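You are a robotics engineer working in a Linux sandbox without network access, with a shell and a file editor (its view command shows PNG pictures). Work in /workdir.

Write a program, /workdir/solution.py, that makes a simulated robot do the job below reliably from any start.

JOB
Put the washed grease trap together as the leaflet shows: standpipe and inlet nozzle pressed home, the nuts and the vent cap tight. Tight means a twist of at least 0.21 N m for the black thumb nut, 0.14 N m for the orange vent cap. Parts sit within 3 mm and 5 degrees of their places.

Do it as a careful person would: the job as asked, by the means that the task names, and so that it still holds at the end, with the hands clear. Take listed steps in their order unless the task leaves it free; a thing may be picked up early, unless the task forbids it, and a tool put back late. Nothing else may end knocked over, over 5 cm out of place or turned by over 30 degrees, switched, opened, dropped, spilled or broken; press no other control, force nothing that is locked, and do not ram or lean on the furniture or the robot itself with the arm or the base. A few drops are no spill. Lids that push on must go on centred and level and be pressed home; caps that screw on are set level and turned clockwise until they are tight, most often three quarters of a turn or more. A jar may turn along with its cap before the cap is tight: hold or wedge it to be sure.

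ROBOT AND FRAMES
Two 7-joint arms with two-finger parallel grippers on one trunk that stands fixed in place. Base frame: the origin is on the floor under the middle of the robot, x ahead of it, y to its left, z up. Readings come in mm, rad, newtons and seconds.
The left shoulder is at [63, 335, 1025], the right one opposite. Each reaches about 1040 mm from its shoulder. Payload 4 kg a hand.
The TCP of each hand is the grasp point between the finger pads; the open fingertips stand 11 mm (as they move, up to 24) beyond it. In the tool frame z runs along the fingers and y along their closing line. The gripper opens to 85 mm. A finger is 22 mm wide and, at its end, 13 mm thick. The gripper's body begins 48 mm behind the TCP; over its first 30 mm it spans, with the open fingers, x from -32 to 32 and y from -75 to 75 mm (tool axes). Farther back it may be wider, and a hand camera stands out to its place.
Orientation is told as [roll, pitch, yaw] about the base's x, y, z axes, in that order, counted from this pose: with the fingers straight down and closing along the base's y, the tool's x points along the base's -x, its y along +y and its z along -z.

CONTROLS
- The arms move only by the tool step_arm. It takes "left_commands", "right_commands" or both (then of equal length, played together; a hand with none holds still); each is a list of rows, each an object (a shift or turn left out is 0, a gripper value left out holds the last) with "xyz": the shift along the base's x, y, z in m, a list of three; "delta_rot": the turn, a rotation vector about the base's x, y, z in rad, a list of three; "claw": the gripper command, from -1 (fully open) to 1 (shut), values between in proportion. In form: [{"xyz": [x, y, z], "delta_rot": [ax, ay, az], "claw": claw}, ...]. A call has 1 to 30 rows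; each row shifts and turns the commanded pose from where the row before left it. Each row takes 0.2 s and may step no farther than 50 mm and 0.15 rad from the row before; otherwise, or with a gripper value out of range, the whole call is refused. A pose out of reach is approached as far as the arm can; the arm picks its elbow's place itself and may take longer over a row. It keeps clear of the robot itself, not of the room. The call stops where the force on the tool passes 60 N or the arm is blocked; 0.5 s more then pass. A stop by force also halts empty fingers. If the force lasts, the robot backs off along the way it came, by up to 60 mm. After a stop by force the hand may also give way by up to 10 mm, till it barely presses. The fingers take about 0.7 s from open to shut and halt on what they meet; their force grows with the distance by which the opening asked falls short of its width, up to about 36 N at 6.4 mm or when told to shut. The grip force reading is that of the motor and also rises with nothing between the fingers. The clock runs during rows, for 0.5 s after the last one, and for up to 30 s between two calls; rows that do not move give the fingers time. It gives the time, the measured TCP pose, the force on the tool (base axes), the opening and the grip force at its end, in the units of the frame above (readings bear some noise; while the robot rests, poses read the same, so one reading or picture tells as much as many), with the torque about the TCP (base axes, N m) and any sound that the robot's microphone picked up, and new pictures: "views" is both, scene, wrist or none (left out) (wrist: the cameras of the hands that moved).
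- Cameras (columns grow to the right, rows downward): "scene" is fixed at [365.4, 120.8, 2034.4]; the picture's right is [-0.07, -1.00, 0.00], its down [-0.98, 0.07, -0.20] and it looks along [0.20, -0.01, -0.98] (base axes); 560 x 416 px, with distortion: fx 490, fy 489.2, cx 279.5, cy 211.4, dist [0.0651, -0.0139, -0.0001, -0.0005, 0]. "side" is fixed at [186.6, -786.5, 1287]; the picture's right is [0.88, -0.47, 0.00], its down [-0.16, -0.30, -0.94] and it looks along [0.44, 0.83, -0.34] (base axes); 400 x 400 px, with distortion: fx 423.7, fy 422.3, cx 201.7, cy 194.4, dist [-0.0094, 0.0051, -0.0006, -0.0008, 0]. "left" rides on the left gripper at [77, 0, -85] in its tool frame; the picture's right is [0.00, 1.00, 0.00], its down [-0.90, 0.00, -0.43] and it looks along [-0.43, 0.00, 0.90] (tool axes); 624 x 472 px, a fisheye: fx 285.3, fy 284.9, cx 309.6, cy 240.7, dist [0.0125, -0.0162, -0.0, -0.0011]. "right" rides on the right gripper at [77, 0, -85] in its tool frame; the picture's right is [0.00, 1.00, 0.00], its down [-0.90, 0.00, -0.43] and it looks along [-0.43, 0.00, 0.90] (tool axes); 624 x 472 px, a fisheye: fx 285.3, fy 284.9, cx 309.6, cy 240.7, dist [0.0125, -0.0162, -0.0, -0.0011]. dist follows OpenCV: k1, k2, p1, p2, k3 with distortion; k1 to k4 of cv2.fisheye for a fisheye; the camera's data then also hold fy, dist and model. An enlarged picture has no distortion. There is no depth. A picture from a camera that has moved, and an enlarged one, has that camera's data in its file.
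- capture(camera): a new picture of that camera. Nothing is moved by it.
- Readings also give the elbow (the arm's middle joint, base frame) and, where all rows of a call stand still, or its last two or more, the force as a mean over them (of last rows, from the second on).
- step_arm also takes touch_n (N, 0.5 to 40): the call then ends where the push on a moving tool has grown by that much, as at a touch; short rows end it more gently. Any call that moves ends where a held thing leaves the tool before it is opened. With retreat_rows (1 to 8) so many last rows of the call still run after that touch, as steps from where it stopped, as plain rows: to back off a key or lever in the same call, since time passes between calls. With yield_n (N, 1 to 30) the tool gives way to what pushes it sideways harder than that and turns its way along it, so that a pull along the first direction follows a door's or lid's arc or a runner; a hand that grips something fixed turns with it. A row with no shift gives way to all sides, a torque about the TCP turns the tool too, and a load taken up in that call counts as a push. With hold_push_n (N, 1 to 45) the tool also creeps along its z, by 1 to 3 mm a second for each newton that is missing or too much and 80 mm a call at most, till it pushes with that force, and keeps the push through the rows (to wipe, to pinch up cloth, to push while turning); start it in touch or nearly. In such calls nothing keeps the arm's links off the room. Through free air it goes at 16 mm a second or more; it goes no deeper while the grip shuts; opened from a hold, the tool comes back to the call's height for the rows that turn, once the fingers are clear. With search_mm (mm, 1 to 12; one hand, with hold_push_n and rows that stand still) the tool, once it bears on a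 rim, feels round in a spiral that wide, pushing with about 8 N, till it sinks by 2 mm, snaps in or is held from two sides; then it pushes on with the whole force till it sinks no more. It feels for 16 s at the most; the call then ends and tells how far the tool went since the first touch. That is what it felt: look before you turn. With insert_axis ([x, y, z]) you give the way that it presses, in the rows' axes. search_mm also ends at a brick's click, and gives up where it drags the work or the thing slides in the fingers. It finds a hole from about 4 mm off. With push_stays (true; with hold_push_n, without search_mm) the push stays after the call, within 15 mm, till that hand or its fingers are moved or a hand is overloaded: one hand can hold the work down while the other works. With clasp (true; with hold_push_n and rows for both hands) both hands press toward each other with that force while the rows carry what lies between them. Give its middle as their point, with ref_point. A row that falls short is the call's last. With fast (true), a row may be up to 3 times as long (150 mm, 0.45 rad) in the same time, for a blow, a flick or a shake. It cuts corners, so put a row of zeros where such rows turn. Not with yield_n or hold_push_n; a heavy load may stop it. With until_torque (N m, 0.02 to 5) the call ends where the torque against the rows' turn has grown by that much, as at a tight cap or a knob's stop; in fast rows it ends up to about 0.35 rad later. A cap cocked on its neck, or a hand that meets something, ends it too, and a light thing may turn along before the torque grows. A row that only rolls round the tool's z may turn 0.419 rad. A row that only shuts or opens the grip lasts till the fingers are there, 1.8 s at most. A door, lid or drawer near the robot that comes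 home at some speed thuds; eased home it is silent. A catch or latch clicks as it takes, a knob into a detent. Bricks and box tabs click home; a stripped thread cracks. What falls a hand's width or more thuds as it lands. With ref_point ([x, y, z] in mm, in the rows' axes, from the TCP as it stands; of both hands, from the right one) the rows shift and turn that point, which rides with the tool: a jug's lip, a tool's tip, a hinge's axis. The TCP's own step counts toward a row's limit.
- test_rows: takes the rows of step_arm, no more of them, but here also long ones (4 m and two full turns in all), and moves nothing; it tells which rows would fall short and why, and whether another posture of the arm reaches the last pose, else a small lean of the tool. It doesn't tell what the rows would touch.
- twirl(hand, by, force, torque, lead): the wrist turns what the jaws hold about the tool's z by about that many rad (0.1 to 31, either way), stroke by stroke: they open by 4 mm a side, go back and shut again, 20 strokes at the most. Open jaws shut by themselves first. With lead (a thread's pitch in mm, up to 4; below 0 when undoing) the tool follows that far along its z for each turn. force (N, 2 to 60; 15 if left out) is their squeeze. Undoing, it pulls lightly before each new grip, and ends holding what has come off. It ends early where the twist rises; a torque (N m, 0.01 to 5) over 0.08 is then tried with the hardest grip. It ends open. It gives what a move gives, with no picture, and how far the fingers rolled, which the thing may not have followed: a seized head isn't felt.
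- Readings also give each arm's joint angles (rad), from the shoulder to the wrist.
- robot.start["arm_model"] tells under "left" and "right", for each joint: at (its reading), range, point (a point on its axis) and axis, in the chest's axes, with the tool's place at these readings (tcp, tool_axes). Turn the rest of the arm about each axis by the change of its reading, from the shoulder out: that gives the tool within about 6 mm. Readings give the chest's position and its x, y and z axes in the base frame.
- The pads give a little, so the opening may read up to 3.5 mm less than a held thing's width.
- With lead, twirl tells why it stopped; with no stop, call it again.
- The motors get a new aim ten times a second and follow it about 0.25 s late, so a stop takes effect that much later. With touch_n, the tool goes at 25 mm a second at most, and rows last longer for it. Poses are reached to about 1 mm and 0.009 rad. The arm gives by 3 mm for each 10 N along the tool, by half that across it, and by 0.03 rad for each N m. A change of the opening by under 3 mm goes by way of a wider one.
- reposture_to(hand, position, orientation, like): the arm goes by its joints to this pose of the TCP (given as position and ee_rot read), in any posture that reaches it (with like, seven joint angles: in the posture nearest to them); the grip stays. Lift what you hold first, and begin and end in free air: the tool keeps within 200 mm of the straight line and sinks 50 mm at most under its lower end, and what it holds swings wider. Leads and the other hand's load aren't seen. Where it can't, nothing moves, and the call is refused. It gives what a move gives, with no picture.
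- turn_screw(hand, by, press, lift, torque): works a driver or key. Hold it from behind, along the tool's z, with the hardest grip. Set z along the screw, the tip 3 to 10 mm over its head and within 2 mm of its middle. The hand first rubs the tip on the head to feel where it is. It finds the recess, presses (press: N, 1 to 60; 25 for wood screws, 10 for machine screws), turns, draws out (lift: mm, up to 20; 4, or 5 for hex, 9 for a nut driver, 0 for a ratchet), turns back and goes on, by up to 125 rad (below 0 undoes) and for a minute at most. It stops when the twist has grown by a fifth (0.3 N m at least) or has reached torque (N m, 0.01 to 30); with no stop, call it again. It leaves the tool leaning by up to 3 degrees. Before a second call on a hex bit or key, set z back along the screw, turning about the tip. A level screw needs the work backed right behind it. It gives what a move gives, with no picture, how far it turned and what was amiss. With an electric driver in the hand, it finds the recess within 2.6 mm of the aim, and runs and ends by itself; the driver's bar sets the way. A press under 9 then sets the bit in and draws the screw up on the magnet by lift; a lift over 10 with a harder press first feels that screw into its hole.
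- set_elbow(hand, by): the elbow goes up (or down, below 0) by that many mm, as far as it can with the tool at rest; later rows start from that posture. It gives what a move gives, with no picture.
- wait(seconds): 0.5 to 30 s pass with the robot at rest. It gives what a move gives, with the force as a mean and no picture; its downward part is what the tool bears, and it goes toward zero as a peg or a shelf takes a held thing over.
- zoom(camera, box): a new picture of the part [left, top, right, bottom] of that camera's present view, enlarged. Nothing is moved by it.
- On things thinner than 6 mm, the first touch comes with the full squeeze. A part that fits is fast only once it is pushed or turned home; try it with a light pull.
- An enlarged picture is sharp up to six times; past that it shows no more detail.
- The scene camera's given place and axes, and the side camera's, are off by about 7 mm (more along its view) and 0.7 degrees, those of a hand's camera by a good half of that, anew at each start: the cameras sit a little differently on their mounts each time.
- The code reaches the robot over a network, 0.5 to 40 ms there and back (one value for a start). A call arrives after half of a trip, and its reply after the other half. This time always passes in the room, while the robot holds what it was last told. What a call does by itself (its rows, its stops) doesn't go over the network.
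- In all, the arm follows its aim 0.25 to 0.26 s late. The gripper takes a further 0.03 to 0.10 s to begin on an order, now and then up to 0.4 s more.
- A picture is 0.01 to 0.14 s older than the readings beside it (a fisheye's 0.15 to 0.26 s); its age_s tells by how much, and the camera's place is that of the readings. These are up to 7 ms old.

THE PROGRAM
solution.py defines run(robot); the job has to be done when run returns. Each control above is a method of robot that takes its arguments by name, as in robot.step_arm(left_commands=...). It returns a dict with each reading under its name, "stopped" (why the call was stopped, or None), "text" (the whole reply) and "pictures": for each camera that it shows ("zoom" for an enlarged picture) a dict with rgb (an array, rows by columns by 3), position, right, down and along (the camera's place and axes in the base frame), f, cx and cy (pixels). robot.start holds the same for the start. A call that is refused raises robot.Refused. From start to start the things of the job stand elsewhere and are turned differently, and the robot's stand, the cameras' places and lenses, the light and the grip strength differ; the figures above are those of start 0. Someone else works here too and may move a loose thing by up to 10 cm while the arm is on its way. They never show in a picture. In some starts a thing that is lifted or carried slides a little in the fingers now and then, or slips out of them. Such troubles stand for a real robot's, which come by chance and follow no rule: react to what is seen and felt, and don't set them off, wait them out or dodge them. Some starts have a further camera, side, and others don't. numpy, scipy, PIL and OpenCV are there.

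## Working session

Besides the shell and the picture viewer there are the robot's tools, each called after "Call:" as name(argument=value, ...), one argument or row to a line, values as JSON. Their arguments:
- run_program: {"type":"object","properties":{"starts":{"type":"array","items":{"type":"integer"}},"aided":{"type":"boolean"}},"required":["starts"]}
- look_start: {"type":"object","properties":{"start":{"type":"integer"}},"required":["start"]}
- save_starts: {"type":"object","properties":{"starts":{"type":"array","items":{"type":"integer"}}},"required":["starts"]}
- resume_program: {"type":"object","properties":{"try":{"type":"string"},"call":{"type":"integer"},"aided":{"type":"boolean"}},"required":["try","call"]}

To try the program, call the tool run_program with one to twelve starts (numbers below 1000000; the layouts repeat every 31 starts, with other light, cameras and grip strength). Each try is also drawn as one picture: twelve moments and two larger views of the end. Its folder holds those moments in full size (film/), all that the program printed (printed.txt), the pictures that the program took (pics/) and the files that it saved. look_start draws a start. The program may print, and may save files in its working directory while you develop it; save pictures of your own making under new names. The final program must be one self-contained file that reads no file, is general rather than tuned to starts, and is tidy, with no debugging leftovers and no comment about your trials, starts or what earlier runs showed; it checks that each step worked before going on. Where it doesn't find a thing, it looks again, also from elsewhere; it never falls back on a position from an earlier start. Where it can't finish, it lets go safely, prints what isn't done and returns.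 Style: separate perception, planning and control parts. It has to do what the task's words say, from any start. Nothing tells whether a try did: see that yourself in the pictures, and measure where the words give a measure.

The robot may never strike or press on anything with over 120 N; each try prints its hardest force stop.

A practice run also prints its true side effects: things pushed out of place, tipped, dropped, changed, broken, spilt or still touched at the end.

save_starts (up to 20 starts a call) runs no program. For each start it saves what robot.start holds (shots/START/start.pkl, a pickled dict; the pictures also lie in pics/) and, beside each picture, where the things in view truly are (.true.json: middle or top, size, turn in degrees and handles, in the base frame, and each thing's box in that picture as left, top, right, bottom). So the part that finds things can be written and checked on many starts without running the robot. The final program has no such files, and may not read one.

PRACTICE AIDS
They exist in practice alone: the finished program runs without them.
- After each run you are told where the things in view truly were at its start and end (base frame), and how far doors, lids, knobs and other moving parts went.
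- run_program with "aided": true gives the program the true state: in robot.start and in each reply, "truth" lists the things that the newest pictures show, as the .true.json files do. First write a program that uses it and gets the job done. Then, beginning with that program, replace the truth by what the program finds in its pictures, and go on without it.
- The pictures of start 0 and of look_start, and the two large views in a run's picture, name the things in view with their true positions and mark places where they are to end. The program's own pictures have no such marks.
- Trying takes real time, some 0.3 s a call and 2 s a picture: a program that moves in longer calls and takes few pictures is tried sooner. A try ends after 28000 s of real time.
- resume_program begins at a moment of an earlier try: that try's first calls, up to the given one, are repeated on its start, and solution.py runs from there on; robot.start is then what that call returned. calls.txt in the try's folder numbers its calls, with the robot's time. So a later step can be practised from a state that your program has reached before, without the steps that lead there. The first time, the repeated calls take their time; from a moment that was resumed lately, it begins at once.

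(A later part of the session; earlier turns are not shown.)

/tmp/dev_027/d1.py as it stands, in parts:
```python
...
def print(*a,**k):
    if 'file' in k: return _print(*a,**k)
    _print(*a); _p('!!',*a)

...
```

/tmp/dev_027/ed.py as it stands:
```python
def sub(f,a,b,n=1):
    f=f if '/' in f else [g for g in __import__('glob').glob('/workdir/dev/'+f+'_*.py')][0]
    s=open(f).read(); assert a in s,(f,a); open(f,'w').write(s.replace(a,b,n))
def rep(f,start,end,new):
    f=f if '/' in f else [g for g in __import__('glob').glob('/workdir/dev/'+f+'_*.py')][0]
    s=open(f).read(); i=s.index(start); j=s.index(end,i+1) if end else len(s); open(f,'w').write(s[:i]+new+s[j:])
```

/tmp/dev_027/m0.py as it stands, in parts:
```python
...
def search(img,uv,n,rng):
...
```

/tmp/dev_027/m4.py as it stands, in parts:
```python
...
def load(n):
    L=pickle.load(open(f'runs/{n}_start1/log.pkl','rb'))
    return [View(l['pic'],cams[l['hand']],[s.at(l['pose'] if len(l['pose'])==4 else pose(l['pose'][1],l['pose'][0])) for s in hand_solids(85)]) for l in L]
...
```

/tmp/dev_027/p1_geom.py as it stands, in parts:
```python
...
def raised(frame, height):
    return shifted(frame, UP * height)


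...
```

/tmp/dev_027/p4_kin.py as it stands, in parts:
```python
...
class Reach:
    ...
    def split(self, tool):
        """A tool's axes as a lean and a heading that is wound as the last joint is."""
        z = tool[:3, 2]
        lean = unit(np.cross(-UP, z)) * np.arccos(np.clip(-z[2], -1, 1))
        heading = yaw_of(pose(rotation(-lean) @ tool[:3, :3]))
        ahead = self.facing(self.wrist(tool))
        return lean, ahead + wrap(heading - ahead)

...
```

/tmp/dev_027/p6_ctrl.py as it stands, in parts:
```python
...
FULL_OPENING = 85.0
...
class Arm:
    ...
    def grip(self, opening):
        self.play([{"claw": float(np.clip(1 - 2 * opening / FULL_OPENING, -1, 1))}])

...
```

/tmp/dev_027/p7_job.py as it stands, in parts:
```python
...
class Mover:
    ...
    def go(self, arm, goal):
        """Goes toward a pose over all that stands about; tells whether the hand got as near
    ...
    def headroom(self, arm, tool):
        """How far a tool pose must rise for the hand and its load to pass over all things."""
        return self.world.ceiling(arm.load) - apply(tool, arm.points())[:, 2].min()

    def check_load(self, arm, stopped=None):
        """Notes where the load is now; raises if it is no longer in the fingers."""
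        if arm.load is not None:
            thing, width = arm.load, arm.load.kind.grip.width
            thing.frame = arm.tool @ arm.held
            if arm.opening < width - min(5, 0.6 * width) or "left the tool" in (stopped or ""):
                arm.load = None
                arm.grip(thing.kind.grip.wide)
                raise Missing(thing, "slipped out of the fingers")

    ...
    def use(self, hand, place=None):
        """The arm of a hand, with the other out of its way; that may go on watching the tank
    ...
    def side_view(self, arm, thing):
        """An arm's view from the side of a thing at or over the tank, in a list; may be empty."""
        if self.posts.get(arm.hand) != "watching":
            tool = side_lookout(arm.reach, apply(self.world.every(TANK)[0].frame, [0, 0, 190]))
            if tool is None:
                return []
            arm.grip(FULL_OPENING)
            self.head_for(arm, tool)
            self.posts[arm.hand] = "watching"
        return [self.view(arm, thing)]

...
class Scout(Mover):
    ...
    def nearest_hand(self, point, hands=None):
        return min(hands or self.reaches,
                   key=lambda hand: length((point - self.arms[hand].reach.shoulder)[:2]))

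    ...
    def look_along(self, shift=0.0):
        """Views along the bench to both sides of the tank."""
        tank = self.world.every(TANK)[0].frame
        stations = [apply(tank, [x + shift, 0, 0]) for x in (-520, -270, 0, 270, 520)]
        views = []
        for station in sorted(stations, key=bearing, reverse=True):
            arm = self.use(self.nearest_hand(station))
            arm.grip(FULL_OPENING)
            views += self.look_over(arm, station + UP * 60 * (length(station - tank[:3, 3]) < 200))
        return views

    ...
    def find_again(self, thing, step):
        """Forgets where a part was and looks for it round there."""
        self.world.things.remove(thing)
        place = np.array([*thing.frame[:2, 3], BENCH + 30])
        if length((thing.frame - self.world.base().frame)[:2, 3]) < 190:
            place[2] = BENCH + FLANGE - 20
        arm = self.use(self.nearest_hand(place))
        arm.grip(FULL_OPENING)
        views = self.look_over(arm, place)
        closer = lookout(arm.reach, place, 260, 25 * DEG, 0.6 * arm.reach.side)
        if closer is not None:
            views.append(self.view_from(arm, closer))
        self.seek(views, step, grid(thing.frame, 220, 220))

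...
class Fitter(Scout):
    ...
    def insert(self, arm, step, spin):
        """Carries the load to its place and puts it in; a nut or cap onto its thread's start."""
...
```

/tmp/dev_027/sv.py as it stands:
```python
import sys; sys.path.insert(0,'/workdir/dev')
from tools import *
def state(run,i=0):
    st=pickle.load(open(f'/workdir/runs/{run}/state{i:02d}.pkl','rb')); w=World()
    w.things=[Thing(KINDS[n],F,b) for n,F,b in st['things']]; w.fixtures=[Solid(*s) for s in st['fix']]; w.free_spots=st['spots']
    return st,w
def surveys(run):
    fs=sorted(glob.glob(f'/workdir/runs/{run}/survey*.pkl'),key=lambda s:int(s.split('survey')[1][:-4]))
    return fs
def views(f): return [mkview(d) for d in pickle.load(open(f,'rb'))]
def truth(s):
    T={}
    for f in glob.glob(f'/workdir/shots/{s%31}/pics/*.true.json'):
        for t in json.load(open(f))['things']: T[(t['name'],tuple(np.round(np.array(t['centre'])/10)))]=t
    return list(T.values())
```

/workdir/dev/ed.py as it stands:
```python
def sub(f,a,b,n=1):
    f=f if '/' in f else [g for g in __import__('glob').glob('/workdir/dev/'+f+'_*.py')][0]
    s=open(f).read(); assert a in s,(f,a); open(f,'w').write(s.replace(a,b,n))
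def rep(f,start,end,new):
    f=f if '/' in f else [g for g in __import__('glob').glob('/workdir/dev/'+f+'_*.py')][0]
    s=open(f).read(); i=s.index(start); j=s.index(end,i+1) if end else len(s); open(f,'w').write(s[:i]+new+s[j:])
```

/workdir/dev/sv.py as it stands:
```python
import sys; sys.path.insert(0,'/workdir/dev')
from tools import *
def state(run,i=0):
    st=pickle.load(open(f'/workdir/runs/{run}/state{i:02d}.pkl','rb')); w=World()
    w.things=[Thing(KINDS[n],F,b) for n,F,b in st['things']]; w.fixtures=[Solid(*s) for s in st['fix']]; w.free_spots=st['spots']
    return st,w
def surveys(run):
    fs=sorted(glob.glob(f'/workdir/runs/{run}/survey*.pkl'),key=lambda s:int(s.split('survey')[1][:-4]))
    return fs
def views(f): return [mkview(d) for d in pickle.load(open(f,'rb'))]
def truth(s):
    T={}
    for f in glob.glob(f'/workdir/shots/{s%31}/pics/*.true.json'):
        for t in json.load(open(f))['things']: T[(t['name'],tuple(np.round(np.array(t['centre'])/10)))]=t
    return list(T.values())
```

```bash
cd /workdir; for r in 19 41 97; do echo == $r; grep -B9 -A12 '!!' runs/027_start$r/log.txt | cut -c1-200; done; grep -E "SHORT|WOUND" runs/027*/log.txt | cut -c1-150
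```

```text
== 19
791/1712 c508    # step_arm ['until_torque'] stopped in row 15 (left hand): the torque grew by the amount asked
799/1725 c512    # step_arm ['until_torque'] stopped in row 15 (left hand): the torque grew by the amount asked
812/1742 c523  fit60 check thumb nut (502.3,126.5,970.2) y0.0 t0.0 s0.90 n183 d[0.1 0.2 0.2] | err [0.3 0.5 0.7] t0
812/1742 c523 ===== STEP 8 thumb nut at call 523
812/1746 c523 PLAN thumb nut (573.0,248.3,843.3) y90.3 t0.0 -> (657.0,-93.6,970.0) y-93.5 t0.0 left head -60 lean 20 cant 0 shy 0.0 end -34 m32
812/1750 c523 PLAN thumb nut (573.0,248.3,843.3) y90.3 t0.0 -> (657.0,-93.6,970.0) y-93.5 t0.0 left head -60 lean 20 cant 0 shy 0.0 end -34 m32
825/1758 c527  fit61 reach_round thumb nut (572.3,248.7,843.0) y90.3 t0.0 s0.95 n61 d[-0.8  0.3 -0.3] | err [ 0.3  0.7 -0.5] t0
830/1764 c531  fit62 reach_round thumb nut (572.2,248.8,842.0) y90.3 t0.0 s0.48 n122 d[-0.1  0.1 -1. ] | err [ 14.2 -51.2  -1.5] t0
830/1764 c531  fit63 reach_round thumb nut (572.3,248.7,843.0) y90.3 t0.0 s0.00 n61 d[0. 0. 0.] | err [ 14.3 -51.3  -0.5] t0
830/1764 c531 !! the thumb nut is not between the fingers; looking again
854/1796 c545  search thumb nut: ['(651.6,235.4,843.1) y90.3 t0.0 s0.99 n183', '(585.9,100.4,964.7) y90.3 t0.0 s0.76 n101']
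854/1800 c545 PLAN thumb nut (651.6,235.4,843.1) y90.3 t0.0 -> (657.0,-93.6,970.0) y-93.5 t0.0 left head -90 lean 20 cant 0 shy 0.0 end -34 m30
854/1804 c545 PLAN thumb nut (651.6,235.4,843.1) y90.3 t0.0 -> (657.0,-93.6,970.0) y-93.5 t0.0 left head -90 lean 20 cant 0 shy 0.0 end -34 m30
877/1826 c549  fit64 reach_round thumb nut (650.7,235.1,843.7) y90.3 t0.0 s0.85 n61 d[-0.9 -0.3  0.5] | err [0.7 0.1 0.2] t0
882/1832 c553  fit65 reach_round thumb nut (650.7,235.2,843.2) y90.3 t0.0 s0.80 n122 d[ 0.   0.  -0.5] | err [ 0.7  0.2 -0.3] t0
882/1832 c553  fit66 reach_round thumb nut (650.7,235.2,843.3) y90.3 t0.0 s0.75 n61 d[-0. -0.  0.] | err [ 0.7  0.2 -0.2] t0
884/1836 c556   picked w 29.5 f 36.3
891/1846 c560  fit67 look_at_load thumb nut (657.2,-92.9,1013.4) y146.8 t0.4 s0.89 n61 d[-0.4  0.4  0.6] | err [ 0.3  0.1 -0.1] t1
900/1867 c566  fit68 track_base lid (579.4,17.0,964.8) y-94.1 t0.0 s0.92 n215 d[-0.2  0.2  0. ] | err [ 0.4 -0.   0.3] y-0.1 t0
903/1874 c569  fit69 look_at_load thumb nut (655.8,-93.1,990.7) y146.8 t1.9 s0.90 n61 d[-1.3  0.7 -0.7] | err [-0.9  0.8 -1.8] t0
907/1884 c573    # step_arm ['touch_n'] stopped in row 8 (left hand): touch
907/1884 c573   lower gap 7.7 xy [ 1.  -0.9] F [-1.2, 0.2, 1.1]
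== 41
424/1038 c269  fit27 look_at_load standpipe (333.9,-579.5,870.9) y-27.8 t0.7 s0.92 n198 d[ 0.3 -0.  -0.3] | err [-0.1 -0.  -0.1] t1
429/1044 c272    # step_arm ['touch_n'] heard: snap
429/1044 c272   lower gap 0.4 xy [-0.5  0.8] F [-3.4, 1.9, 10.3]
437/1055 c281  fit28 check standpipe (334.3,-579.3,847.5) y-27.9 t0.0 s0.91 n348 d[ 0.  -0.4  0.2] | err [0.3 0.7 0.5] t0
437/1055 c281 ===== STEP 4 siphon bell at call 281
437/1058 c281 PLAN siphon bell (96.5,-780.9,843.4) y45.1 t0.0 -> (334.8,-579.7,890.0) y-132.9 t0.0 right head -90 lean 10 cant 0 shy 0.0 end -118 m35
445/1066 c285  fit29 reach_round siphon bell (96.2,-780.0,842.5) y45.1 t0.0 s0.93 n95 d[-0.3  0.9 -0.9] | err [ 0.2  1.  -1.5] t0
450/1072 c289  fit30 reach_round siphon bell (96.2,-780.0,842.4) y45.1 t0.0 s0.46 n190 d[ 0.   0.  -0.1] | err [-50.8  49.   -1.6] t0
450/1072 c289  fit31 reach_round siphon bell (96.2,-780.0,842.5) y45.1 t0.0 s0.00 n95 d[0. 0. 0.] | err [-50.8  49.   -1.5] t0
450/1072 c289 !! the siphon bell is not between the fingers; looking again
473/1100 c303  search siphon bell: ['(148.4,-829.9,840.2) y45.1 t0.0 s1.00 n326']
473/1105 c303 PLAN siphon bell (148.4,-829.9,840.2) y45.1 t0.0 -> (334.8,-579.7,890.0) y-132.9 t0.0 right head -75 lean 10 cant 0 shy 0.0 end -118 m35
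486/1117 c307  fit32 reach_round siphon bell (147.0,-828.5,841.6) y45.1 t0.0 s0.87 n95 d[-1.4  1.4  1.4] | err [-0.   0.5 -2.4] t0
491/1125 c311  fit33 reach_round siphon bell (147.1,-828.6,843.3) y45.1 t0.0 s0.88 n190 d[ 0.1 -0.2  1.7] | err [ 0.1  0.4 -0.7] t0
491/1125 c311  fit34 reach_round siphon bell (147.0,-828.4,843.1) y45.1 t0.0 s0.93 n95 d[-0.   0.2 -0.1] | err [ 0.   0.6 -0.9] t0
494/1128 c314   picked w 44.1 f 35.8
508/1151 c322  fit35 look_at_load siphon bell (335.8,-575.2,1001.0) y2.6 t0.8 s0.85 n175 d[-0.1 -0.   0.8] | err [-0.5  0.5 -0. ] t0
511/1158 c326  fit36 track_base tank (394.4,-515.0,840.0) y-132.8 t0.0 s1.00 n223 d[-0.3  0.2  0. ] | err [0.4 0.  0. ] y0.2 t0
514/1167 c331  fit37 look_at_load siphon bell (335.0,-577.7,941.8) y2.3 t1.0 s0.84 n167 d[0.3 0.  0.4] | err [-0.3 -0.1 -0.2] t0
519/1174 c335   lower gap -1.5 xy [ 0.8 -0.3] F [-0.1, 0.6, -1.0]
522/1179 c336    # step_arm ['touch_n'] stopped in row 13 (right hand): touch
522/1179 c336   lower gap -0.2 xy [0.2 1. ] F [-0.5, -0.2, 0.8]
== 97
504/1307 c333    # step_arm ['touch_n'] stopped in row 13 (right hand): touch
504/1307 c333   lower gap 0.7 xy [ 1.  -0.8] F [0.4, 0.1, 1.2]
511/1320 c342  fit38 check siphon bell (640.9,-160.7,889.2) y-163.7 t0.0 s0.89 n207 d[-0.7 -0.8 -1.4] | err [-0.1 -0.7 -0.8] t0
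511/1320 c342 ===== STEP 5 strainer basket at call 342
511/1321 c342 PLAN strainer basket (732.9,-349.1,843.4) y0.2 t0.0 -> (636.0,12.5,895.0) y-88.5 t0.0 right head -90 lean 15 cant 0 shy 0.0 end 2 m28
522/1334 c347  fit39 reach_round strainer basket (732.2,-350.2,843.7) y0.2 t0.0 s0.98 n128 d[-0.7 -1.1  0.2] | err [ 0.2 -0.2  0.2] y0.2 t0
526/1340 c351    @ TRUTH moved steel strainer basket [ 732. -350.  875.] -> [ 701. -420.  875.] tilt 0
526/1340 c351  fit40 reach_round strainer basket (732.2,-350.3,843.9) y0.2 t0.0 s0.74 n208 d[ 0.  -0.1  0.2] | err [31.2 69.7  0.4] y0.2 t0
526/1340 c351  fit41 reach_round strainer basket (732.4,-350.9,844.6) y0.3 t0.0 s0.40 n80 d[ 0.2 -0.7  0.8] | err [31.4 69.1  1.1] y0.3 t0
530/1344 c355 !! the strainer basket was not gripped as it should be; looking again
543/1358 c360    @ TRUTH moved steel strainer basket [ 701. -420.  875.] -> [ 692. -416.  875.] tilt 0
543/1358 c360    @ TRUTH moved blue inlet nozzle [ 540. -470.  871.] -> [ 535. -472.  871.] tilt 0
543/1358 c360    @ TRUTH moved grey draining tray [ 642. -395.  857.] -> [ 636. -396.  857.] tilt 0
555/1379 c369  search strainer basket: ['(692.9,-415.6,843.9) y11.7 t0.0 s0.99 n434']
555/1379 c369 PLAN strainer basket (692.9,-415.6,843.9) y11.7 t0.0 -> (636.0,12.5,895.0) y-88.5 t0.0 right head -78 lean 15 cant 0 shy 0.0 end 2 m32
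568/1389 c373  fit42 reach_round strainer basket (692.4,-416.1,844.8) y11.8 t0.0 s0.98 n113 d[-0.6 -0.5  0.9] | err [ 0.4 -0.1  1.3] y-0.2 t0
572/1395 c377  fit43 reach_round strainer basket (692.4,-416.1,845.1) y11.9 t0.0 s0.98 n193 d[0.1 0.1 0.3] | err [ 0.4 -0.1  1.6] y-0.1 t0
572/1395 c377  fit44 reach_round strainer basket (692.6,-415.9,845.3) y11.8 t0.0 s0.99 n80 d[0.1 0.1 0.2] | err [0.6 0.1 1.8] y-0.2 t0
575/1398 c380   picked w 10.0 f 39.1
590/1418 c388  fit45 look_at_load strainer basket (636.2,12.9,1001.0) y91.4 t0.6 s0.95 n170 d[ 0.5  0.1 -1.2] | err [ 0.2  0.2 -0.5] y0.4 t0
592/1424 c392  fit46 track_base tank (638.3,-71.3,840.0) y-88.4 t0.0 s0.98 n244 d[ 0.1 -0.2  0. ] | err [0.3 0.7 0. ] y0.6 t0
596/1433 c397  fit47 look_at_load strainer basket (636.1,12.6,971.5) y91.5 t0.6 s0.93 n168 d[ 0.7  0.2 -1. ] | err [ 0.1 -0.1  0. ] y0.5 t0
runs/027_start16/log.txt:470/1158 c290   SHORT right [-1.   0.2 -0.3  1.3  0.1  1.5 -0. ] (393.1,-619.9,1170.0) y-40.4 t170.0
runs/027_start16/log.txt:480/1168 c296   SHORT left [ 0.3  0.4  0.8  1.6 -0.5  1.   0.6] (581.8,457.6,1042.4) y1.8 t160.0
runs/027_start16/log.txt:503/1199 c313   SHORT left [ 1.7 -0.2  2.5  1.3  0.1  1.5 -0.1] (341.4,669.7,1170.0) y51.0 t170.0
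runs/027_start16/log.txt:504/1201 c314   WOUND left [ 1.7 -0.2  2.5  1.3  0.1  1.5 -0.1] (341.4,669.7,1170.0) y51.0 t170.0
runs/027_start16/log.txt:505/1202 c315   WOUND left [ 1.7 -0.1  2.5  1.4  0.1  1.5 -0. ] (321.7,645.4,1164.9) y51.0 t170.0
runs/027_start16/log.txt:520/1216 c319   SHORT right [ 0.1  0.6 -0.8  1.1  0.4  1.6 -0.3] (515.8,-112.2,1076.8) y25.9 t180.0
runs/027_start16/log.txt:536/1239 c333   SHORT right [-0.4  0.4 -0.7  1.6  0.4  1.  -0.6] (580.1,-318.8,1042.4) y-10.5 t160.0
runs/027_start16/log.txt:793/1576 c476   WOUND left [ 2.8 -0.7  1.7  1.3  0.7  1.7 -0.6] (509.2,175.9,1076.8) y-18.8 t180.0
runs/027_start16/log.txt:795/1578 c477   WOUND left [ 2.4 -0.5  1.4  1.4  0.5  1.8 -0.6] (400.6,213.0,1160.2) y-18.8 t180.0
runs/027_start17/log.txt:257/831 c126   SHORT right [-0.4  0.6 -1.   1.4  0.6  1.2 -0.7] (579.9,-245.3,993.7) y0.0 t170.0
runs/027_start41/log.txt:108/216 c51   SHORT left [ 1.2  0.9 -0.6  0.5  0.6  1.3  1.7] (309.5,-421.8,1111.4) y-175.4 t147.0
runs/027_start41/log.txt:186/353 c104   SHORT right [-0.9  0.3  0.8  1.6 -0.2  0.9 -0. ] (45.3,-832.7,1042.4) y-103.8 t160.0
runs/027_start41/log.txt:228/709 c112   SHORT right [-2.3 -1.1 -1.   2.2 -0.6  0.8 -0.5] (263.6,-571.0,1035.0) y-104.9 t130.0
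runs/027_start41/log.txt:1046/2086 c647   SHORT left [ 0.2  0.9 -1.   0.9 -0.2  1.2  1.2] (488.8,-233.0,1149.1) y-108.7 t122.0
runs/027_start41/log.txt:1322/2615 c792   SHORT left [-0.3  0.2 -0.2  1.3  0.1  1.5 -0. ] (501.4,381.7,1170.0) y6.3 t170.0
runs/027_start41/log.txt:1493/2977 c880   WOUND right [ 1.3  0.2  2.3  2.  -0.3  0.9  0.4] (330.5,-574.7,1043.8) y-42.4 t160.1
runs/027_start41/log.txt:1497/2988 c882   WOUND right [ 1.3  0.2  2.3  2.  -0.3  0.9  0.4] (330.5,-574.7,1043.8) y-42.4 t160.1
runs/027_start41/log.txt:1664/3400 c994   SHORT left [-0.2  0.2 -0.1  1.2  0.   1.5 -0. ] (501.3,381.8,1170.0) y6.3 t170.0
runs/027_start65/log.txt:96/193 c42   SHORT right [ 0.5  0.6 -0.3  0.8  0.2  1.4 -0.1] (601.2,64.2,1127.8) y36.5 t160.0
runs/027_start65/log.txt:101/201 c46   SHORT right [ 0.1  0.5 -0.5  1.2 -0.1  1.   0.6] (584.8,18.4,1147.3) y61.5 t145.0
runs/027_start65/log.txt:161/309 c78   SHORT left [ 0.   0.3  0.3  1.8  0.8  0.3 -1. ] (623.2,552.0,1072.1) y36.0 t130.0
runs/027_start65/log.txt:271/880 c132   SHORT left [ 1.1  1.   0.8  0.7 -0.5  1.5 -0.6] (577.9,-145.8,993.5) y-0.0 t165.0
runs/027_start65/log.txt:606/1421 c400   SHORT right [-0.8  0.2 -0.2  1.2  0.   1.5 -0. ] (407.0,-609.1,1170.0) y-38.6 t170.0
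```

```bash
cd /workdir; (timeout 570 python3 dev/mc3.py 1 5 8 027_start17 027_start97 027_start41 026_start2 025_start0 026_start14 > /tmp/a.txt 2>&1 &) ; python3 - <<'E'
import glob,re,collections
S=collections.defaultdict(list)
for f in sorted(glob.glob('/workdir/runs/02[4-7]*/log.txt')):
    L=open(f).read().split('\n')
    for i,l in enumerate(L):
        m=re.search(r'fit\d+ reach_round (.*?) \(.* s([\d.]+) n(\d+)',l)
        if m and i and 'reach_round' in L[i-1] and L[i-1].split()[1]==l.split()[1]:
            S[m[1]].append((float(m[2]),int(m[3]),f.split('/')[3][:12],l.split()[2]))
for k,v in S.items(): print(k,len(v),sorted(v)[:6])
E
grep -h "TRUTH moved" runs/02[0-7]*/log.txt | python3 -c "
import sys,re,numpy as np
for l in sys.stdin:
    m=re.search(r'moved (.*?) \[(.*?)\] -> \[(.*?)\]',l); a,b=[np.array(x.split(),float) for x in m.groups()[1:]]
    if abs(a[2]-b[2])<8 and a[2]<915 and np.linalg.norm(a-b)>12: print(m[1],a,b,round(np.linalg.norm(a-b)))
"; sleep 200; cat /tmp/a.txt
```

```text
green baffle 50 [(0.94, 294, '024_start6', 'fit17'), (0.95, 260, '025_start18', 'fit3'), (0.95, 264, '025_start18', 'fit17'), (0.95, 271, '027_start97', 'fit3'), (0.96, 293, '027_start19', 'fit18'), (0.97, 236, '025_start0', 'fit17')]
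yellow baffle 25 [(0.93, 256, '025_start0', 'fit10'), (0.94, 289, '024_start6', 'fit10'), (0.95, 249, '024_start0', 'fit10'), (0.96, 227, '027_start16', 'fit13'), (0.96, 323, '026_start37', 'fit10'), (0.98, 273, '026_start12', 'fit10')]
standpipe 27 [(0.47, 140, '024_start5', 'fit24'), (0.51, 140, '025_start5', 'fit27'), (0.56, 140, '025_start18', 'fit24'), (0.81, 140, '026_start14', 'fit24'), (0.89, 140, '024_start7', 'fit24'), (0.89, 140, '025_start7', 'fit27')]
siphon bell 26 [(0.0, 87, '025_start18', 'fit44'), (0.0, 95, '027_start41', 'fit31'), (0.93, 95, '027_start41', 'fit34'), (0.95, 95, '026_start2', 'fit35'), (0.97, 95, '024_start5', 'fit31'), (0.97, 95, '025_start5', 'fit34')]
strainer basket 25 [(0.4, 80, '027_start97', 'fit41'), (0.93, 89, '025_start0', 'fit42'), (0.95, 95, '026_start2', 'fit42'), (0.97, 79, '024_start0', 'fit42'), (0.99, 75, '027_start65', 'fit41'), (0.99, 77, '026_start12', 'fit38')]
lid 24 [(0.74, 96, '026_start2', 'fit49'), (0.82, 84, '027_start97', 'fit51'), (0.82, 92, '024_start4', 'fit48'), (0.85, 167, '027_start41', 'fit48'), (0.87, 110, '025_start5', 'fit48'), (0.87, 135, '027_start132', 'fit45')]
thumb nut 219 [(0.0, 61, '024_start3', 'fit82'), (0.0, 61, '026_start37', 'fit72'), (0.0, 61, '027_start19', 'fit63'), (0.69, 51, '026_start12', 'fit68'), (0.7, 61, '024_start5', 'fit112'), (0.7, 61, '024_start7', 'fit168')]
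vent cap 52 [(0.0, 50, '025_start5', 'fit95'), (0.58, 50, '027_start65', 'fit95'), (0.62, 50, '024_start3', 'fit95'), (0.62, 50, '024_start5', 'fit92'), (0.62, 50, '025_start18', 'fit116'), (0.64, 50, '027_start17', 'fit92')]
inlet nozzle 20 [(0.92, 83, '024_start3', 'fit105'), (0.94, 96, '025_start7', 'fit108'), (0.96, 91, '025_start0', 'fit106'), (0.96, 95, '027_start132', 'fit102'), (0.98, 90, '026_start14', 'fit133'), (0.98, 90, '026_start37', 'fit105')]
blue draining tray [ 684. -309.  846.] [ 705. -335.  846.] 33
black thumb nut [524. 638. 848.] [624. 627. 848.] 101
orange vent cap [568. 367. 853.] [595. 375. 853.] 28
red siphon bell [ 647. -390.  870.] [ 737. -364.  870.] 94
red siphon bell [ 606. -411.  870.] [ 651. -378.  870.] 56
steel strainer basket [ 732. -350.  875.] [ 701. -420.  875.] 77
027_start17 []
027_start97 ['R@385,230 r824 c60', 'NONE@350,221 r809 c48', 'NONE@377,233 r825 c60']
027_start41 []
026_start2 ['NONE@338,186 r822 c10']
025_start0 []
026_start14 ['R@399,225 r814 c60']
Counter({'D': 43, 'NONE': 3, 'R': 2})
```

```bash
cd /workdir; python3 - <<'E'
import sys; sys.path.insert(0,'dev')
from ed import *
sub('p7','''    def check_load(self, arm, stopped=None):''','''    def open_aloft(self, arm):
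        """Opens the fingers fully, once they are above all things."""
        if self.headroom(arm, arm.aim) > 0:
            self.go(arm, raised(arm.aim, self.headroom(arm, arm.aim)))
        arm.grip(FULL_OPENING)

    def check_load(self, arm, stopped=None):''')
sub('p7','''                return []
            arm.grip(FULL_OPENING)
''','''                return []
            self.open_aloft(arm)
''')
sub('p7','''            arm = self.use(self.nearest_hand(station))
            arm.grip(FULL_OPENING)
''','''            arm = self.use(self.nearest_hand(station))
            self.open_aloft(arm)
''')
sub('p7','''        arm = self.use(self.nearest_hand(place))
        arm.grip(FULL_OPENING)
''','''        arm = self.use(self.nearest_hand(place))
        self.open_aloft(arm)
''')
E
grep -n "FULL_OPENING" dev/p*.py; grep -n "def go" -A14 dev/p7_job.py; grep -E "look_at_load" runs/02[4-7]*/log.txt | python3 -c "
import sys,re,numpy as np
for l in sys.stdin:
    m=re.search(r' d\[(.*?)\]',l); d=np.array(m[1].split(),float); s=float(re.search(r' s([\d.]+) n',l)[1])
    if np.linalg.norm(d)>3 or s<0.55: print(l[5:200].rstrip())
"
```

```text
dev/p6_ctrl.py:5:FULL_OPENING = 85.0
dev/p6_ctrl.py:113:        self.play([{"claw": float(np.clip(1 - 2 * opening / FULL_OPENING, -1, 1))}])
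dev/p7_job.py:104:        arm.grip(FULL_OPENING)
dev/p7_job.py:184:            arm.grip(FULL_OPENING)
70:    def go(self, arm, goal):
71-        """Goes toward a pose over all that stands about; tells whether the hand got as near
72-        to it as the arm reaches."""
73-        way = route(arm.reach, arm.aim, goal, arm.points(), self.world.ceiling(arm.load))
74-        stopped = arm.follow(way + way[-1:])
75-        self.check_load(arm, stopped)
76-        if stopped:
77-            raise Failure(f"the {arm.hand} arm met something on its way")
78-        arrived = arm.miss(way[-1]) < 5
79-        arm.aim = arm.aim if arrived else arm.tool
80-        return arrived
81-
82-    def head_for(self, arm, goal):
83-        """Goes toward a pose; if the arm's joints wind up on the way or it does not get
84-        there, it sets them right and goes again. Tells whether it arrived."""
--
322:    def goal(self, step):
323-        return self.world.every(step.on)[0].frame @ step.place
324-
325-    def seek(self, views, step, region):
326-        """Adds a part for the step that is seen in a region or on the way into its place."""
327-        way_in = step.kind.spot * [1, 1, 0] + UP * np.arange(0, step.entry + 12, 2)[:, None]
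328-        places = [self.world.standing_room(region, decks=True), apply(self.goal(step), way_in)]
329-        self.add_found(views, step.kind, np.vstack(places))
330-
331-    def find_again(self, thing, step):
332-        """Forgets where a part was and looks for it round there."""
333-        self.world.things.remove(thing)
334-        place = np.array([*thing.frame[:2, 3], BENCH + 30])
335-        if length((thing.frame - self.world.base().frame)[:2, 3]) < 190:
336-            place[2] = BENCH + FLANGE - 20
024_start3/log.txt:278/688 c136  fit6 look_at_load green baffle (617.7,105.4,970.9) y87.2 t0.5 s0.97 n318 d[ 1.2 -0.1 -2.8] | err [0.3 0.1 0.4] y0.2 t0
024_start4/log.txt:516/1080 c340  fit39 look_at_load strainer basket (632.1,12.1,1000.0) y90.9 t4.6 s0.72 n172 d[-4.3 -0.3 -3.8] | err [-2.4  0.2  4.4] y-0.1 t0
024_start5/log.txt:434/896 c262  fit25 look_at_load standpipe (608.4,-47.6,1001.8) y88.5 t0.7 s0.92 n266 d[ 0.9  5.4 -2.1] | err [-0.1 -0.4 -0.3] t1
024_start6/log.txt:320/714 c180  fit13 look_at_load yellow baffle (617.3,-17.3,967.2) y90.6 t0.5 s0.97 n272 d[-0.2 -0.8 -5.4] | err [-0.  -0.9  0.7] y-0.4 t0
024_start6/log.txt:518/1035 c343  fit39 look_at_load strainer basket (616.0,72.5,998.5) y90.7 t0.2 s0.88 n191 d[-0.9 -0.4 -4.2] | err [-1.1 -0.5  1. ] y-0.3 t0
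024_start6/log.txt:622/1171 c430  fit53 look_at_load thumb nut (530.6,92.3,1010.7) y61.1 t3.5 s0.90 n61 d[-1.7  0.6 -2.4] | err [-1.   0.1 -1.8] t0
024_start7/log.txt:310/720 c166  fit11 look_at_load yellow baffle (615.2,-71.2,997.4) y91.2 t0.2 s0.95 n311 d[ 0.5 -0.1 -3.8] | err [-0.  -0.  -0.1] y0.2 t0
024_start7/log.txt:573/1163 c383  fit46 look_at_load lid (617.9,-71.3,997.8) y-89.3 t0.2 s0.78 n215 d[ 0.1  0.5 -5.1] | err [-0.1 -0.3 -0.7] y-0.3 t0
024_start7/log.txt:614/1220 c420  fit53 look_at_load thumb nut (530.6,35.2,1017.5) y-28.9 t1.1 s0.93 n61 d[-1.1  0.7  2.8] | err [-1.2  0.2 -1. ] t2
024_start7/log.txt:1510/2650 c881  fit94 look_at_load vent cap (620.2,-159.1,1018.5) y-103.9 t0.2 s0.92 n49 d[ 1.1 -1.5  3.3] | err [-0.8 -0.2  1. ] t180
024_start7/log.txt:1655/3019 c956  fit106 look_at_load vent cap (591.8,374.5,877.4) y0.0 t6.0 s0.88 n50 d[-1.4 -2.3 -2.7] | err [-0.7 -1.6 -1.2] t178
024_start7/log.txt:2011/3926 c1164  fit138 look_at_load vent cap (592.7,376.2,875.2) y0.1 t5.4 s0.80 n50 d[-1.3 -1.9 -2.5] | err [-0.8 -1.  -2.4] t179
024_start7/log.txt:2045/3970 c1191  fit142 look_at_load vent cap (619.8,-156.9,1017.5) y-103.8 t0.4 s0.96 n49 d[ 0.7 -1.1  3.3] | err [-0.3 -0.8  1. ] t179
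025_start0/log.txt:488/1043 c279  fit25 look_at_load standpipe (604.4,315.7,879.6) y74.9 t2.4 s1.00 n70 d[ 3.5  1.1 -0.9] | err [ 1.6  0.3 -0.4] t0
025_start18/log.txt:442/973 c270  fit25 look_at_load standpipe (539.3,-94.9,1001.7) y1.0 t2.1 s0.55 n251 d[-0.8 -7.1  0.1] | err [-1.8  1.7 -8.4] t0
025_start18/log.txt:450/993 c279  fit34 look_at_load standpipe (576.6,-55.3,881.8) y1.8 t4.3 s0.98 n163 d[-0.7  2.8  8.4] | err [-1.6  1.6  0.7] t2
025_start18/log.txt:482/1063 c295  fit35 look_at_load standpipe (540.9,-92.0,1000.1) y0.6 t0.9 s0.94 n211 d[ 1.1 -1.8 -2.6] | err [-0.7 -3.7 -1.9] t5
025_start18/log.txt:490/1087 c304  fit37 look_at_load standpipe (577.8,-57.0,876.7) y1.1 t1.1 s0.96 n85 d[0.2 1.7 2.7] | err [-0.3 -2.8  0.7] t5
025_start18/log.txt:526/1173 c334  fit40 look_at_load standpipe (577.1,-61.0,872.6) y1.3 t2.0 s0.99 n152 d[ 0.1 -3.3 -0.2] | err [-0.8 -1.4  0.6] t1
025_start18/log.txt:625/1313 c399  fit58 look_at_load siphon bell (576.0,-58.2,943.8) y-119.3 t0.5 s0.76 n164 d[-0.1 -7.3  0.3] | err [ 0.1  0.  -0.2] t0
025_start18/log.txt:1414/2761 c831  fit107 look_at_load thumb nut (492.2,-75.1,1010.1) y46.3 t0.6 s0.93 n61 d[-1.4  1.4 -2.5] | err [-1.8  1.8 -3.4] t1
025_start5/log.txt:462/1027 c292  fit28 look_at_load standpipe (608.2,-49.4,1010.8) y177.8 t0.2 s0.93 n262 d[-0.1  4.4  7.8] | err [-0.8 -0.5 -0.2] t0
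025_start6/log.txt:286/613 c145  fit4 look_at_load green baffle (617.0,20.7,996.7) y91.0 t0.3 s1.00 n303 d[ 0.2 -0.4 -3.7] | err [-0.3 -0.3  0.2] y-0.0 t1
025_start6/log.txt:346/716 c197  fit13 look_at_load yellow baffle (617.9,-17.9,967.7) y90.8 t0.6 s0.95 n264 d[ 0.8 -1.2 -5.6] | err [ 0.  -0.3 -0.8] y-0.2 t0
025_start6/log.txt:536/1037 c330  fit33 look_at_load siphon bell (619.2,-101.1,1006.9) y-149.2 t2.3 s0.83 n164 d[ 0.1 -0.7  5.3] | err [ 0.1 -0.  -0.1] t0
025_start6/log.txt:748/1396 c481  fit56 look_at_load thumb nut (531.0,92.5,1011.9) y-28.8 t1.3 s0.92 n61 d[-1.5  2.  -2.5] | err [-1.1  1.7 -1.6] t0
025_start6/log.txt:964/1778 c588  fit66 look_at_load thumb nut (703.0,-116.2,1010.3) y46.2 t0.2 s0.98 n61 d[-0.7 -0.7 -3.8] | err [-1.  -1.1 -1.2] t0
025_start7/log.txt:550/1172 c370  fit42 look_at_load strainer basket (612.4,13.6,998.3) y91.3 t4.2 s0.66 n184 d[-3.6 -0.4 -2.8] | err [-2.3 -0.4  3.8] y0.3 t0
025_start7/log.txt:656/1346 c452  fit59 look_at_load thumb nut (530.2,33.4,1017.1) y60.9 t0.2 s0.90 n61 d[-0.7  0.6  3.6] | err [-0.8  0.4 -0.4] t0
025_start7/log.txt:1729/3365 c998  fit109 look_at_load inlet nozzle (616.3,16.5,1010.0) y151.3 t0.4 s0.85 n137 d[ 0.1 -0.1 -4.8] | err [-0.8 -0.6  0.5] t0
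026_start11/log.txt:332/1317 c184  fit11 look_at_load yellow baffle (604.9,-78.7,999.8) y82.7 t0.4 s0.93 n235 d[ 0.2 -1.2 -3.4] | err [ 0.1 -0.4 -0.7] y-0.3 t0
026_start11/log.txt:592/1713 c390  fit46 look_at_load lid (605.1,-73.6,987.6) y-97.5 t0.3 s0.88 n237 d[  0.3   0.5 -13.7] | err [-0.   0.4  0.1] y0.5 t0
026_start11/log.txt:1319/2901 c764  fit83 look_at_load thumb nut (506.8,-162.7,1012.1) y22.6 t0.9 s0.97 n61 d[-1.2  1.6 -2.9] | err [-1.2  1.2 -1.4] t0
026_start2/log.txt:711/1885 c467  fit57 look_at_load thumb nut (575.1,26.3,1012.1) y153.8 t0.7 s0.95 n61 d[-0.7  0.4 -3.1] | err [-0.8  0.3 -2.4] t0
026_start37/log.txt:327/1300 c185  fit11 look_at_load yellow baffle (619.3,-18.0,997.1) y91.3 t0.7 s0.98 n268 d[ 1.2  0.2 -5.9] | err [ 0.6 -0.  -0.4] y0.3 t1
027_start132/log.txt:526/1283 c347  fit39 look_at_load strainer basket (595.4,6.0,999.3) y93.0 t0.9 s0.83 n172 d[ 0.4 -0.5 -3.2] | err [-0.  -0.1 -2.2] y-0.0 t0
027_start19/log.txt:333/948 c187  fit11 look_at_load yellow baffle (576.5,12.6,996.3) y86.3 t0.3 s0.57 n274 d[-1.5  0.  -3.3] | err [0.7 0.8 9.8] y-0.7 t0
027_start19/log.txt:333/948 c187  fit12 look_at_load yellow baffle (576.4,11.8,985.8) y86.7 t0.6 s0.96 n283 d[-19.6   0.2 -15.5] | err [ 0.8  0.2 -0.7] y-0.3 t0
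027_start19/log.txt:531/1270 c350  fit40 look_at_load strainer basket (584.0,101.5,996.2) y-93.3 t0.6 s0.90 n173 d[ 0.3 -0.4 -4.9] | err [-0.2 -0.3 -0.3] y-0.3 t1
027_start41/log.txt:608/1323 c404  fit49 look_at_load lid (396.3,-512.9,996.0) y-132.8 t0.2 s0.89 n338 d[ 0.3  0.2 -3.8] | err [ 0.3  0.1 -0.5] y0.2 t0
027_start65/log.txt:682/1542 c455  fit56 look_at_load thumb nut (537.5,180.9,1016.7) y132.5 t0.9 s0.87 n61 d[ 0.6 -0.5  3.3] | err [-0.3 -0.2  2.2] t1
027_start65/log.txt:687/1554 c462  fit58 look_at_load thumb nut (532.9,181.5,988.0) y132.4 t4.1 s0.87 n60 d[-2.3  0.6 -3. ] | err [-1.5  0.4 -1.5] t1
027_start97/log.txt:913/1926 c572  fit76 look_at_load thumb nut (724.9,-172.1,1010.1) y91.9 t0.1 s0.96 n51 d[-0.2  0.4 -3.2] | err [-0.1 -0.1 -0.4] t0
027_start97/log.txt:1188/2471 c696  fit86 look_at_load thumb nut (718.0,36.5,1012.3) y46.3 t1.1 s0.95 n61 d[-0.8  1.6 -3. ] | err [-0.8  0.5 -2.2] t0
```

```bash
cd /workdir; grep -n -E "vent cap" runs/024_start7/log.txt | cut -c1-200 | head -30; grep -n "!!" runs/024_start7/log.txt | cut -c1-200; grep -n -E "vent cap" runs/025_start7/log.txt | cut -c1-200 | head -30; python3 - <<'E'
import json,glob
for s in range(20):
    for f in glob.glob(f'/workdir/shots/{s}/pics/*.true.json'):
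        for t in json.load(open(f))['things']:
            if t.get('tilt',0)>6: print(s,t['name'],t['tilt'],t['centre'])
E
```

```text
11:191/488 c100  search vent cap: ['(568.0,367.1,843.6) y0.0 t0.0 s0.72 n83']
148:1064/1914 c643    @ TRUTH moved orange vent cap [568. 367. 853.] -> [595. 375. 853.] tilt 180
181:1459/2578 c848 ===== STEP 11 vent cap at call 848
182:1459/2579 c848 PLAN vent cap (568.0,367.1,843.6) y0.0 t0.0 -> (619.7,-155.5,972.3) y-88.9 t0.0 left head -30 lean 20 cant 0 end -44 m33
183:1471/2593 c853  fit90 reach_round vent cap (575.6,366.3,843.6) y0.0 t0.0 s0.16 n50 d[ 7.6 -0.9 -0. ] | err [-19.4  -8.7   0.1] t180
184:1471/2593 c853 !! the vent cap is not where it was; looking again
185:1484/2610 c863  search vent cap: ['(594.7,375.9,846.3) y0.0 t0.0 s1.00 n150']
186:1484/2613 c863 PLAN vent cap (594.7,375.9,846.3) y0.0 t0.0 -> (619.7,-155.5,972.3) y-88.9 t0.0 left head 60 lean 20 cant 0 end -44 m32
187:1491/2622 c867  fit91 reach_round vent cap (594.2,374.6,842.6) y0.0 t0.0 s0.88 n50 d[-0.5 -1.3 -3.7] | err [-0.8 -0.4 -0.9] t180
188:1496/2629 c871  fit92 reach_round vent cap (594.2,374.4,842.1) y0.0 t0.0 s0.90 n100 d[-0.  -0.2 -0.5] | err [-0.8 -0.6 -1.4] t180
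189:1496/2629 c871  fit93 reach_round vent cap (594.3,374.2,842.0) y0.0 t0.0 s0.84 n50 d[ 0.1 -0.2 -0. ] | err [-0.7 -0.8 -1.5] t180
191:1510/2650 c881  fit94 look_at_load vent cap (620.2,-159.1,1018.5) y-103.9 t0.2 s0.92 n49 d[ 1.1 -1.5  3.3] | err [-0.8 -0.2  1. ] t180
193:1523/2674 c890  fit96 look_at_load vent cap (618.7,-156.3,992.5) y-104.0 t0.6 s0.94 n49 d[-0.1  0.1 -0.1] | err [-0.3 -0.4  1. ] t180
199:1551/2751 c902  fit97 look_at_load vent cap (618.6,-154.7,1013.1) y-103.8 t0.8 s0.94 n48 d[-0.1  0.  -0.1] | err [-0.5 -0.8  0.6] t180
201:1555/2762 c909  fit99 look_at_load vent cap (618.5,-154.7,992.4) y-103.8 t1.3 s0.92 n48 d[ 0.  -0.1  0.7] | err [-0.5 -0.9  0.9] t180
207:1580/2825 c918  fit100 look_at_load vent cap (620.3,-155.4,1013.8) y-104.0 t0.8 s0.94 n47 d[-0.   0.  -0.1] | err [-0.7 -0.5  1.3] t179
209:1585/2837 c925  fit102 look_at_load vent cap (620.6,-154.0,990.1) y-104.0 t0.4 s0.92 n48 d[ 0.   0.2 -0.2] | err [-0.5 -0.   1.6] t179
215:1612/2914 c938  fit103 look_at_load vent cap (620.1,-154.7,1013.0) y-104.1 t0.6 s0.94 n48 d[0.1 0.1 0.6] | err [ 0.1 -0.8  1.5] t179
217:1618/2926 c945  fit105 look_at_load vent cap (619.5,-156.4,990.6) y-103.8 t0.7 s0.96 n48 d[0.3 0.  0.4] | err [-0.5 -0.5  2.1] t179
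223:1655/3019 c956  fit106 look_at_load vent cap (591.8,374.5,877.4) y0.0 t6.0 s0.88 n50 d[-1.4 -2.3 -2.7] | err [-0.7 -1.6 -1.2] t178
226:1668/3036 c968 !! the vent cap does not go into its place; trying again
227:1668/3038 c968 PLAN vent cap (592.9,373.7,844.1) y-0.1 t0.0 -> (619.5,-155.2,972.3) y-88.9 t0.0 left head 45 lean 20 cant 0 end -44 m33
228:1674/3047 c972    @ TRUTH moved orange vent cap [593. 377. 888.] -> [594. 376. 853.] tilt 180
229:1674/3047 c972  fit107 reach_round vent cap (593.3,375.3,841.2) y-0.1 t0.0 s1.00 n50 d[ 0.4  1.5 -2.9] | err [-0.7 -0.7 -2.3] t180
230:1679/3053 c976  fit108 reach_round vent cap (593.3,375.3,842.4) y-0.1 t0.0 s0.93 n100 d[-0.   0.1  1.2] | err [-0.7 -0.7 -1.1] t180
231:1679/3053 c976  fit109 reach_round vent cap (593.1,375.3,842.4) y-0.1 t0.0 s0.88 n50 d[-0.2 -0.  -0.1] | err [-0.9 -0.7 -1.1] t180
233:1691/3073 c984  fit110 look_at_load vent cap (620.5,-156.8,1016.1) y-88.7 t1.2 s0.98 n47 d[ 0.8 -0.8  2.4] | err [-0.6  0.3  0.6] t180
235:1702/3094 c993  fit112 look_at_load vent cap (619.7,-155.8,991.1) y-88.7 t0.0 s0.96 n48 d[0.2 0.3 0.5] | err [-0.3  0.3  0.6] t178
241:1732/3177 c1008  fit113 look_at_load vent cap (618.9,-155.0,1014.1) y-88.9 t0.9 s0.94 n47 d[0.2 0.3 1. ] | err [-0.1 -0.1  0.6] t179
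243:1736/3187 c1015  fit115 look_at_load vent cap (619.2,-154.9,991.9) y-89.0 t1.3 s0.98 n46 d[ 0.2 -0.1  1.1] | err [ 0.3 -0.   1.4] t179
184:1471/2593 c853 !! the vent cap is not where it was; looking again
226:1668/3036 c968 !! the vent cap does not go into its place; trying again
268:1843/3500 c1068 !! the vent cap does not go into its place; trying again
310:2024/3941 c1176 !! the vent cap does not go into its place; trying again
353:2204/4391 c1284 !! Stopped: the vent cap does not go into its place. Not done: vent cap, inlet nozzle.
17:216/571 c121  search vent cap: ['(567.9,366.9,843.9) y90.5 t0.0 s0.77 n149']
199:1557/3081 c899 ===== STEP 11 vent cap at call 899
200:1557/3083 c899 PLAN vent cap (567.9,366.9,843.9) y90.5 t0.0 -> (620.1,-156.5,972.3) y-88.9 t0.0 left head -30 lean 20 cant 0 shy 0.0 end -44 m33
201:1570/3094 c904  fit96 reach_round vent cap (567.1,366.9,844.2) y90.5 t0.0 s0.96 n50 d[-0.7 -0.   0.3] | err [-0.9 -0.1  0.7] t0
202:1575/3101 c908  fit97 reach_round vent cap (567.1,367.2,843.0) y90.5 t0.0 s0.89 n100 d[-0.   0.3 -1.2] | err [-0.9  0.2 -0.5] t0
203:1575/3101 c908  fit98 reach_round vent cap (567.0,367.5,842.5) y90.5 t0.0 s0.78 n50 d[-0.1  0.3 -0.5] | err [-1.   0.5 -1. ] t0
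205:1585/3116 c915  fit99 look_at_load vent cap (621.4,-157.2,1017.1) y75.8 t1.7 s0.98 n49 d[ 0.2 -0.2  2.1] | err [-0.4 -0.4  1.6] t0
207:1598/3141 c924  fit101 look_at_load vent cap (620.4,-156.2,991.8) y75.7 t0.2 s0.94 n49 d[ 0.2 -0.1 -0.2] | err [ 0.4 -0.2  0.3] t1
211:1617/3167 c934  fit102 reach_round vent cap (620.4,-156.1,978.1) y76.2 t0.0 s0.96 n50 d[0.4 0.4 0.1] | err [ 0.4 -0.1  0.6] t0
212:1621/3173 c938  fit103 reach_round vent cap (620.3,-156.3,977.6) y76.2 t0.0 s0.98 n100 d[-0.1 -0.1 -0.5] | err [ 0.3 -0.3  0.1] t0
213:1621/3173 c938  fit104 reach_round vent cap (620.6,-156.2,977.7) y76.2 t0.0 s0.98 n50 d[0.3 0.  0.1] | err [ 0.6 -0.2  0.2] t0
218:1704/3328 c982  fit105 check vent cap (619.9,-156.5,971.7) y0.0 t0.0 s0.90 n150 d[-0.4 -0.2 -0.6] | err [-0.1 -0.5 -0.8] t0
255:2001/3970 c1186  fit125 reach_round vent cap (620.1,-156.6,972.6) y-0.0 t0.0 s0.92 n50 d[ 0.3 -0.3  0.3] | err [ 0.1 -0.6  0.1] t0
256:2005/3976 c1190  fit126 reach_round vent cap (620.0,-156.5,972.4) y-0.0 t0.0 s0.95 n100 d[-0.1  0.1 -0.2] | err [-0.  -0.5 -0.1] t0
257:2005/3976 c1190  fit127 reach_round vent cap (620.5,-156.2,972.7) y-0.0 t0.0 s1.00 n50 d[0.5 0.3 0.3] | err [ 0.5 -0.2  0.2] t0
258:2045/4081 c1218 PROBE vent cap 0 30.1 |y78 0.18/78 0.42/78 0.34/78 0.23/78 0.41/78 0.39/78 |y78 0.18/78 0.46/78 0.34/78 0.25/78 0.47/78 0.39/78 |y78 0.22/78 0.41/78 0.27/78 0.23/78 0.47/78 0.34/78
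```

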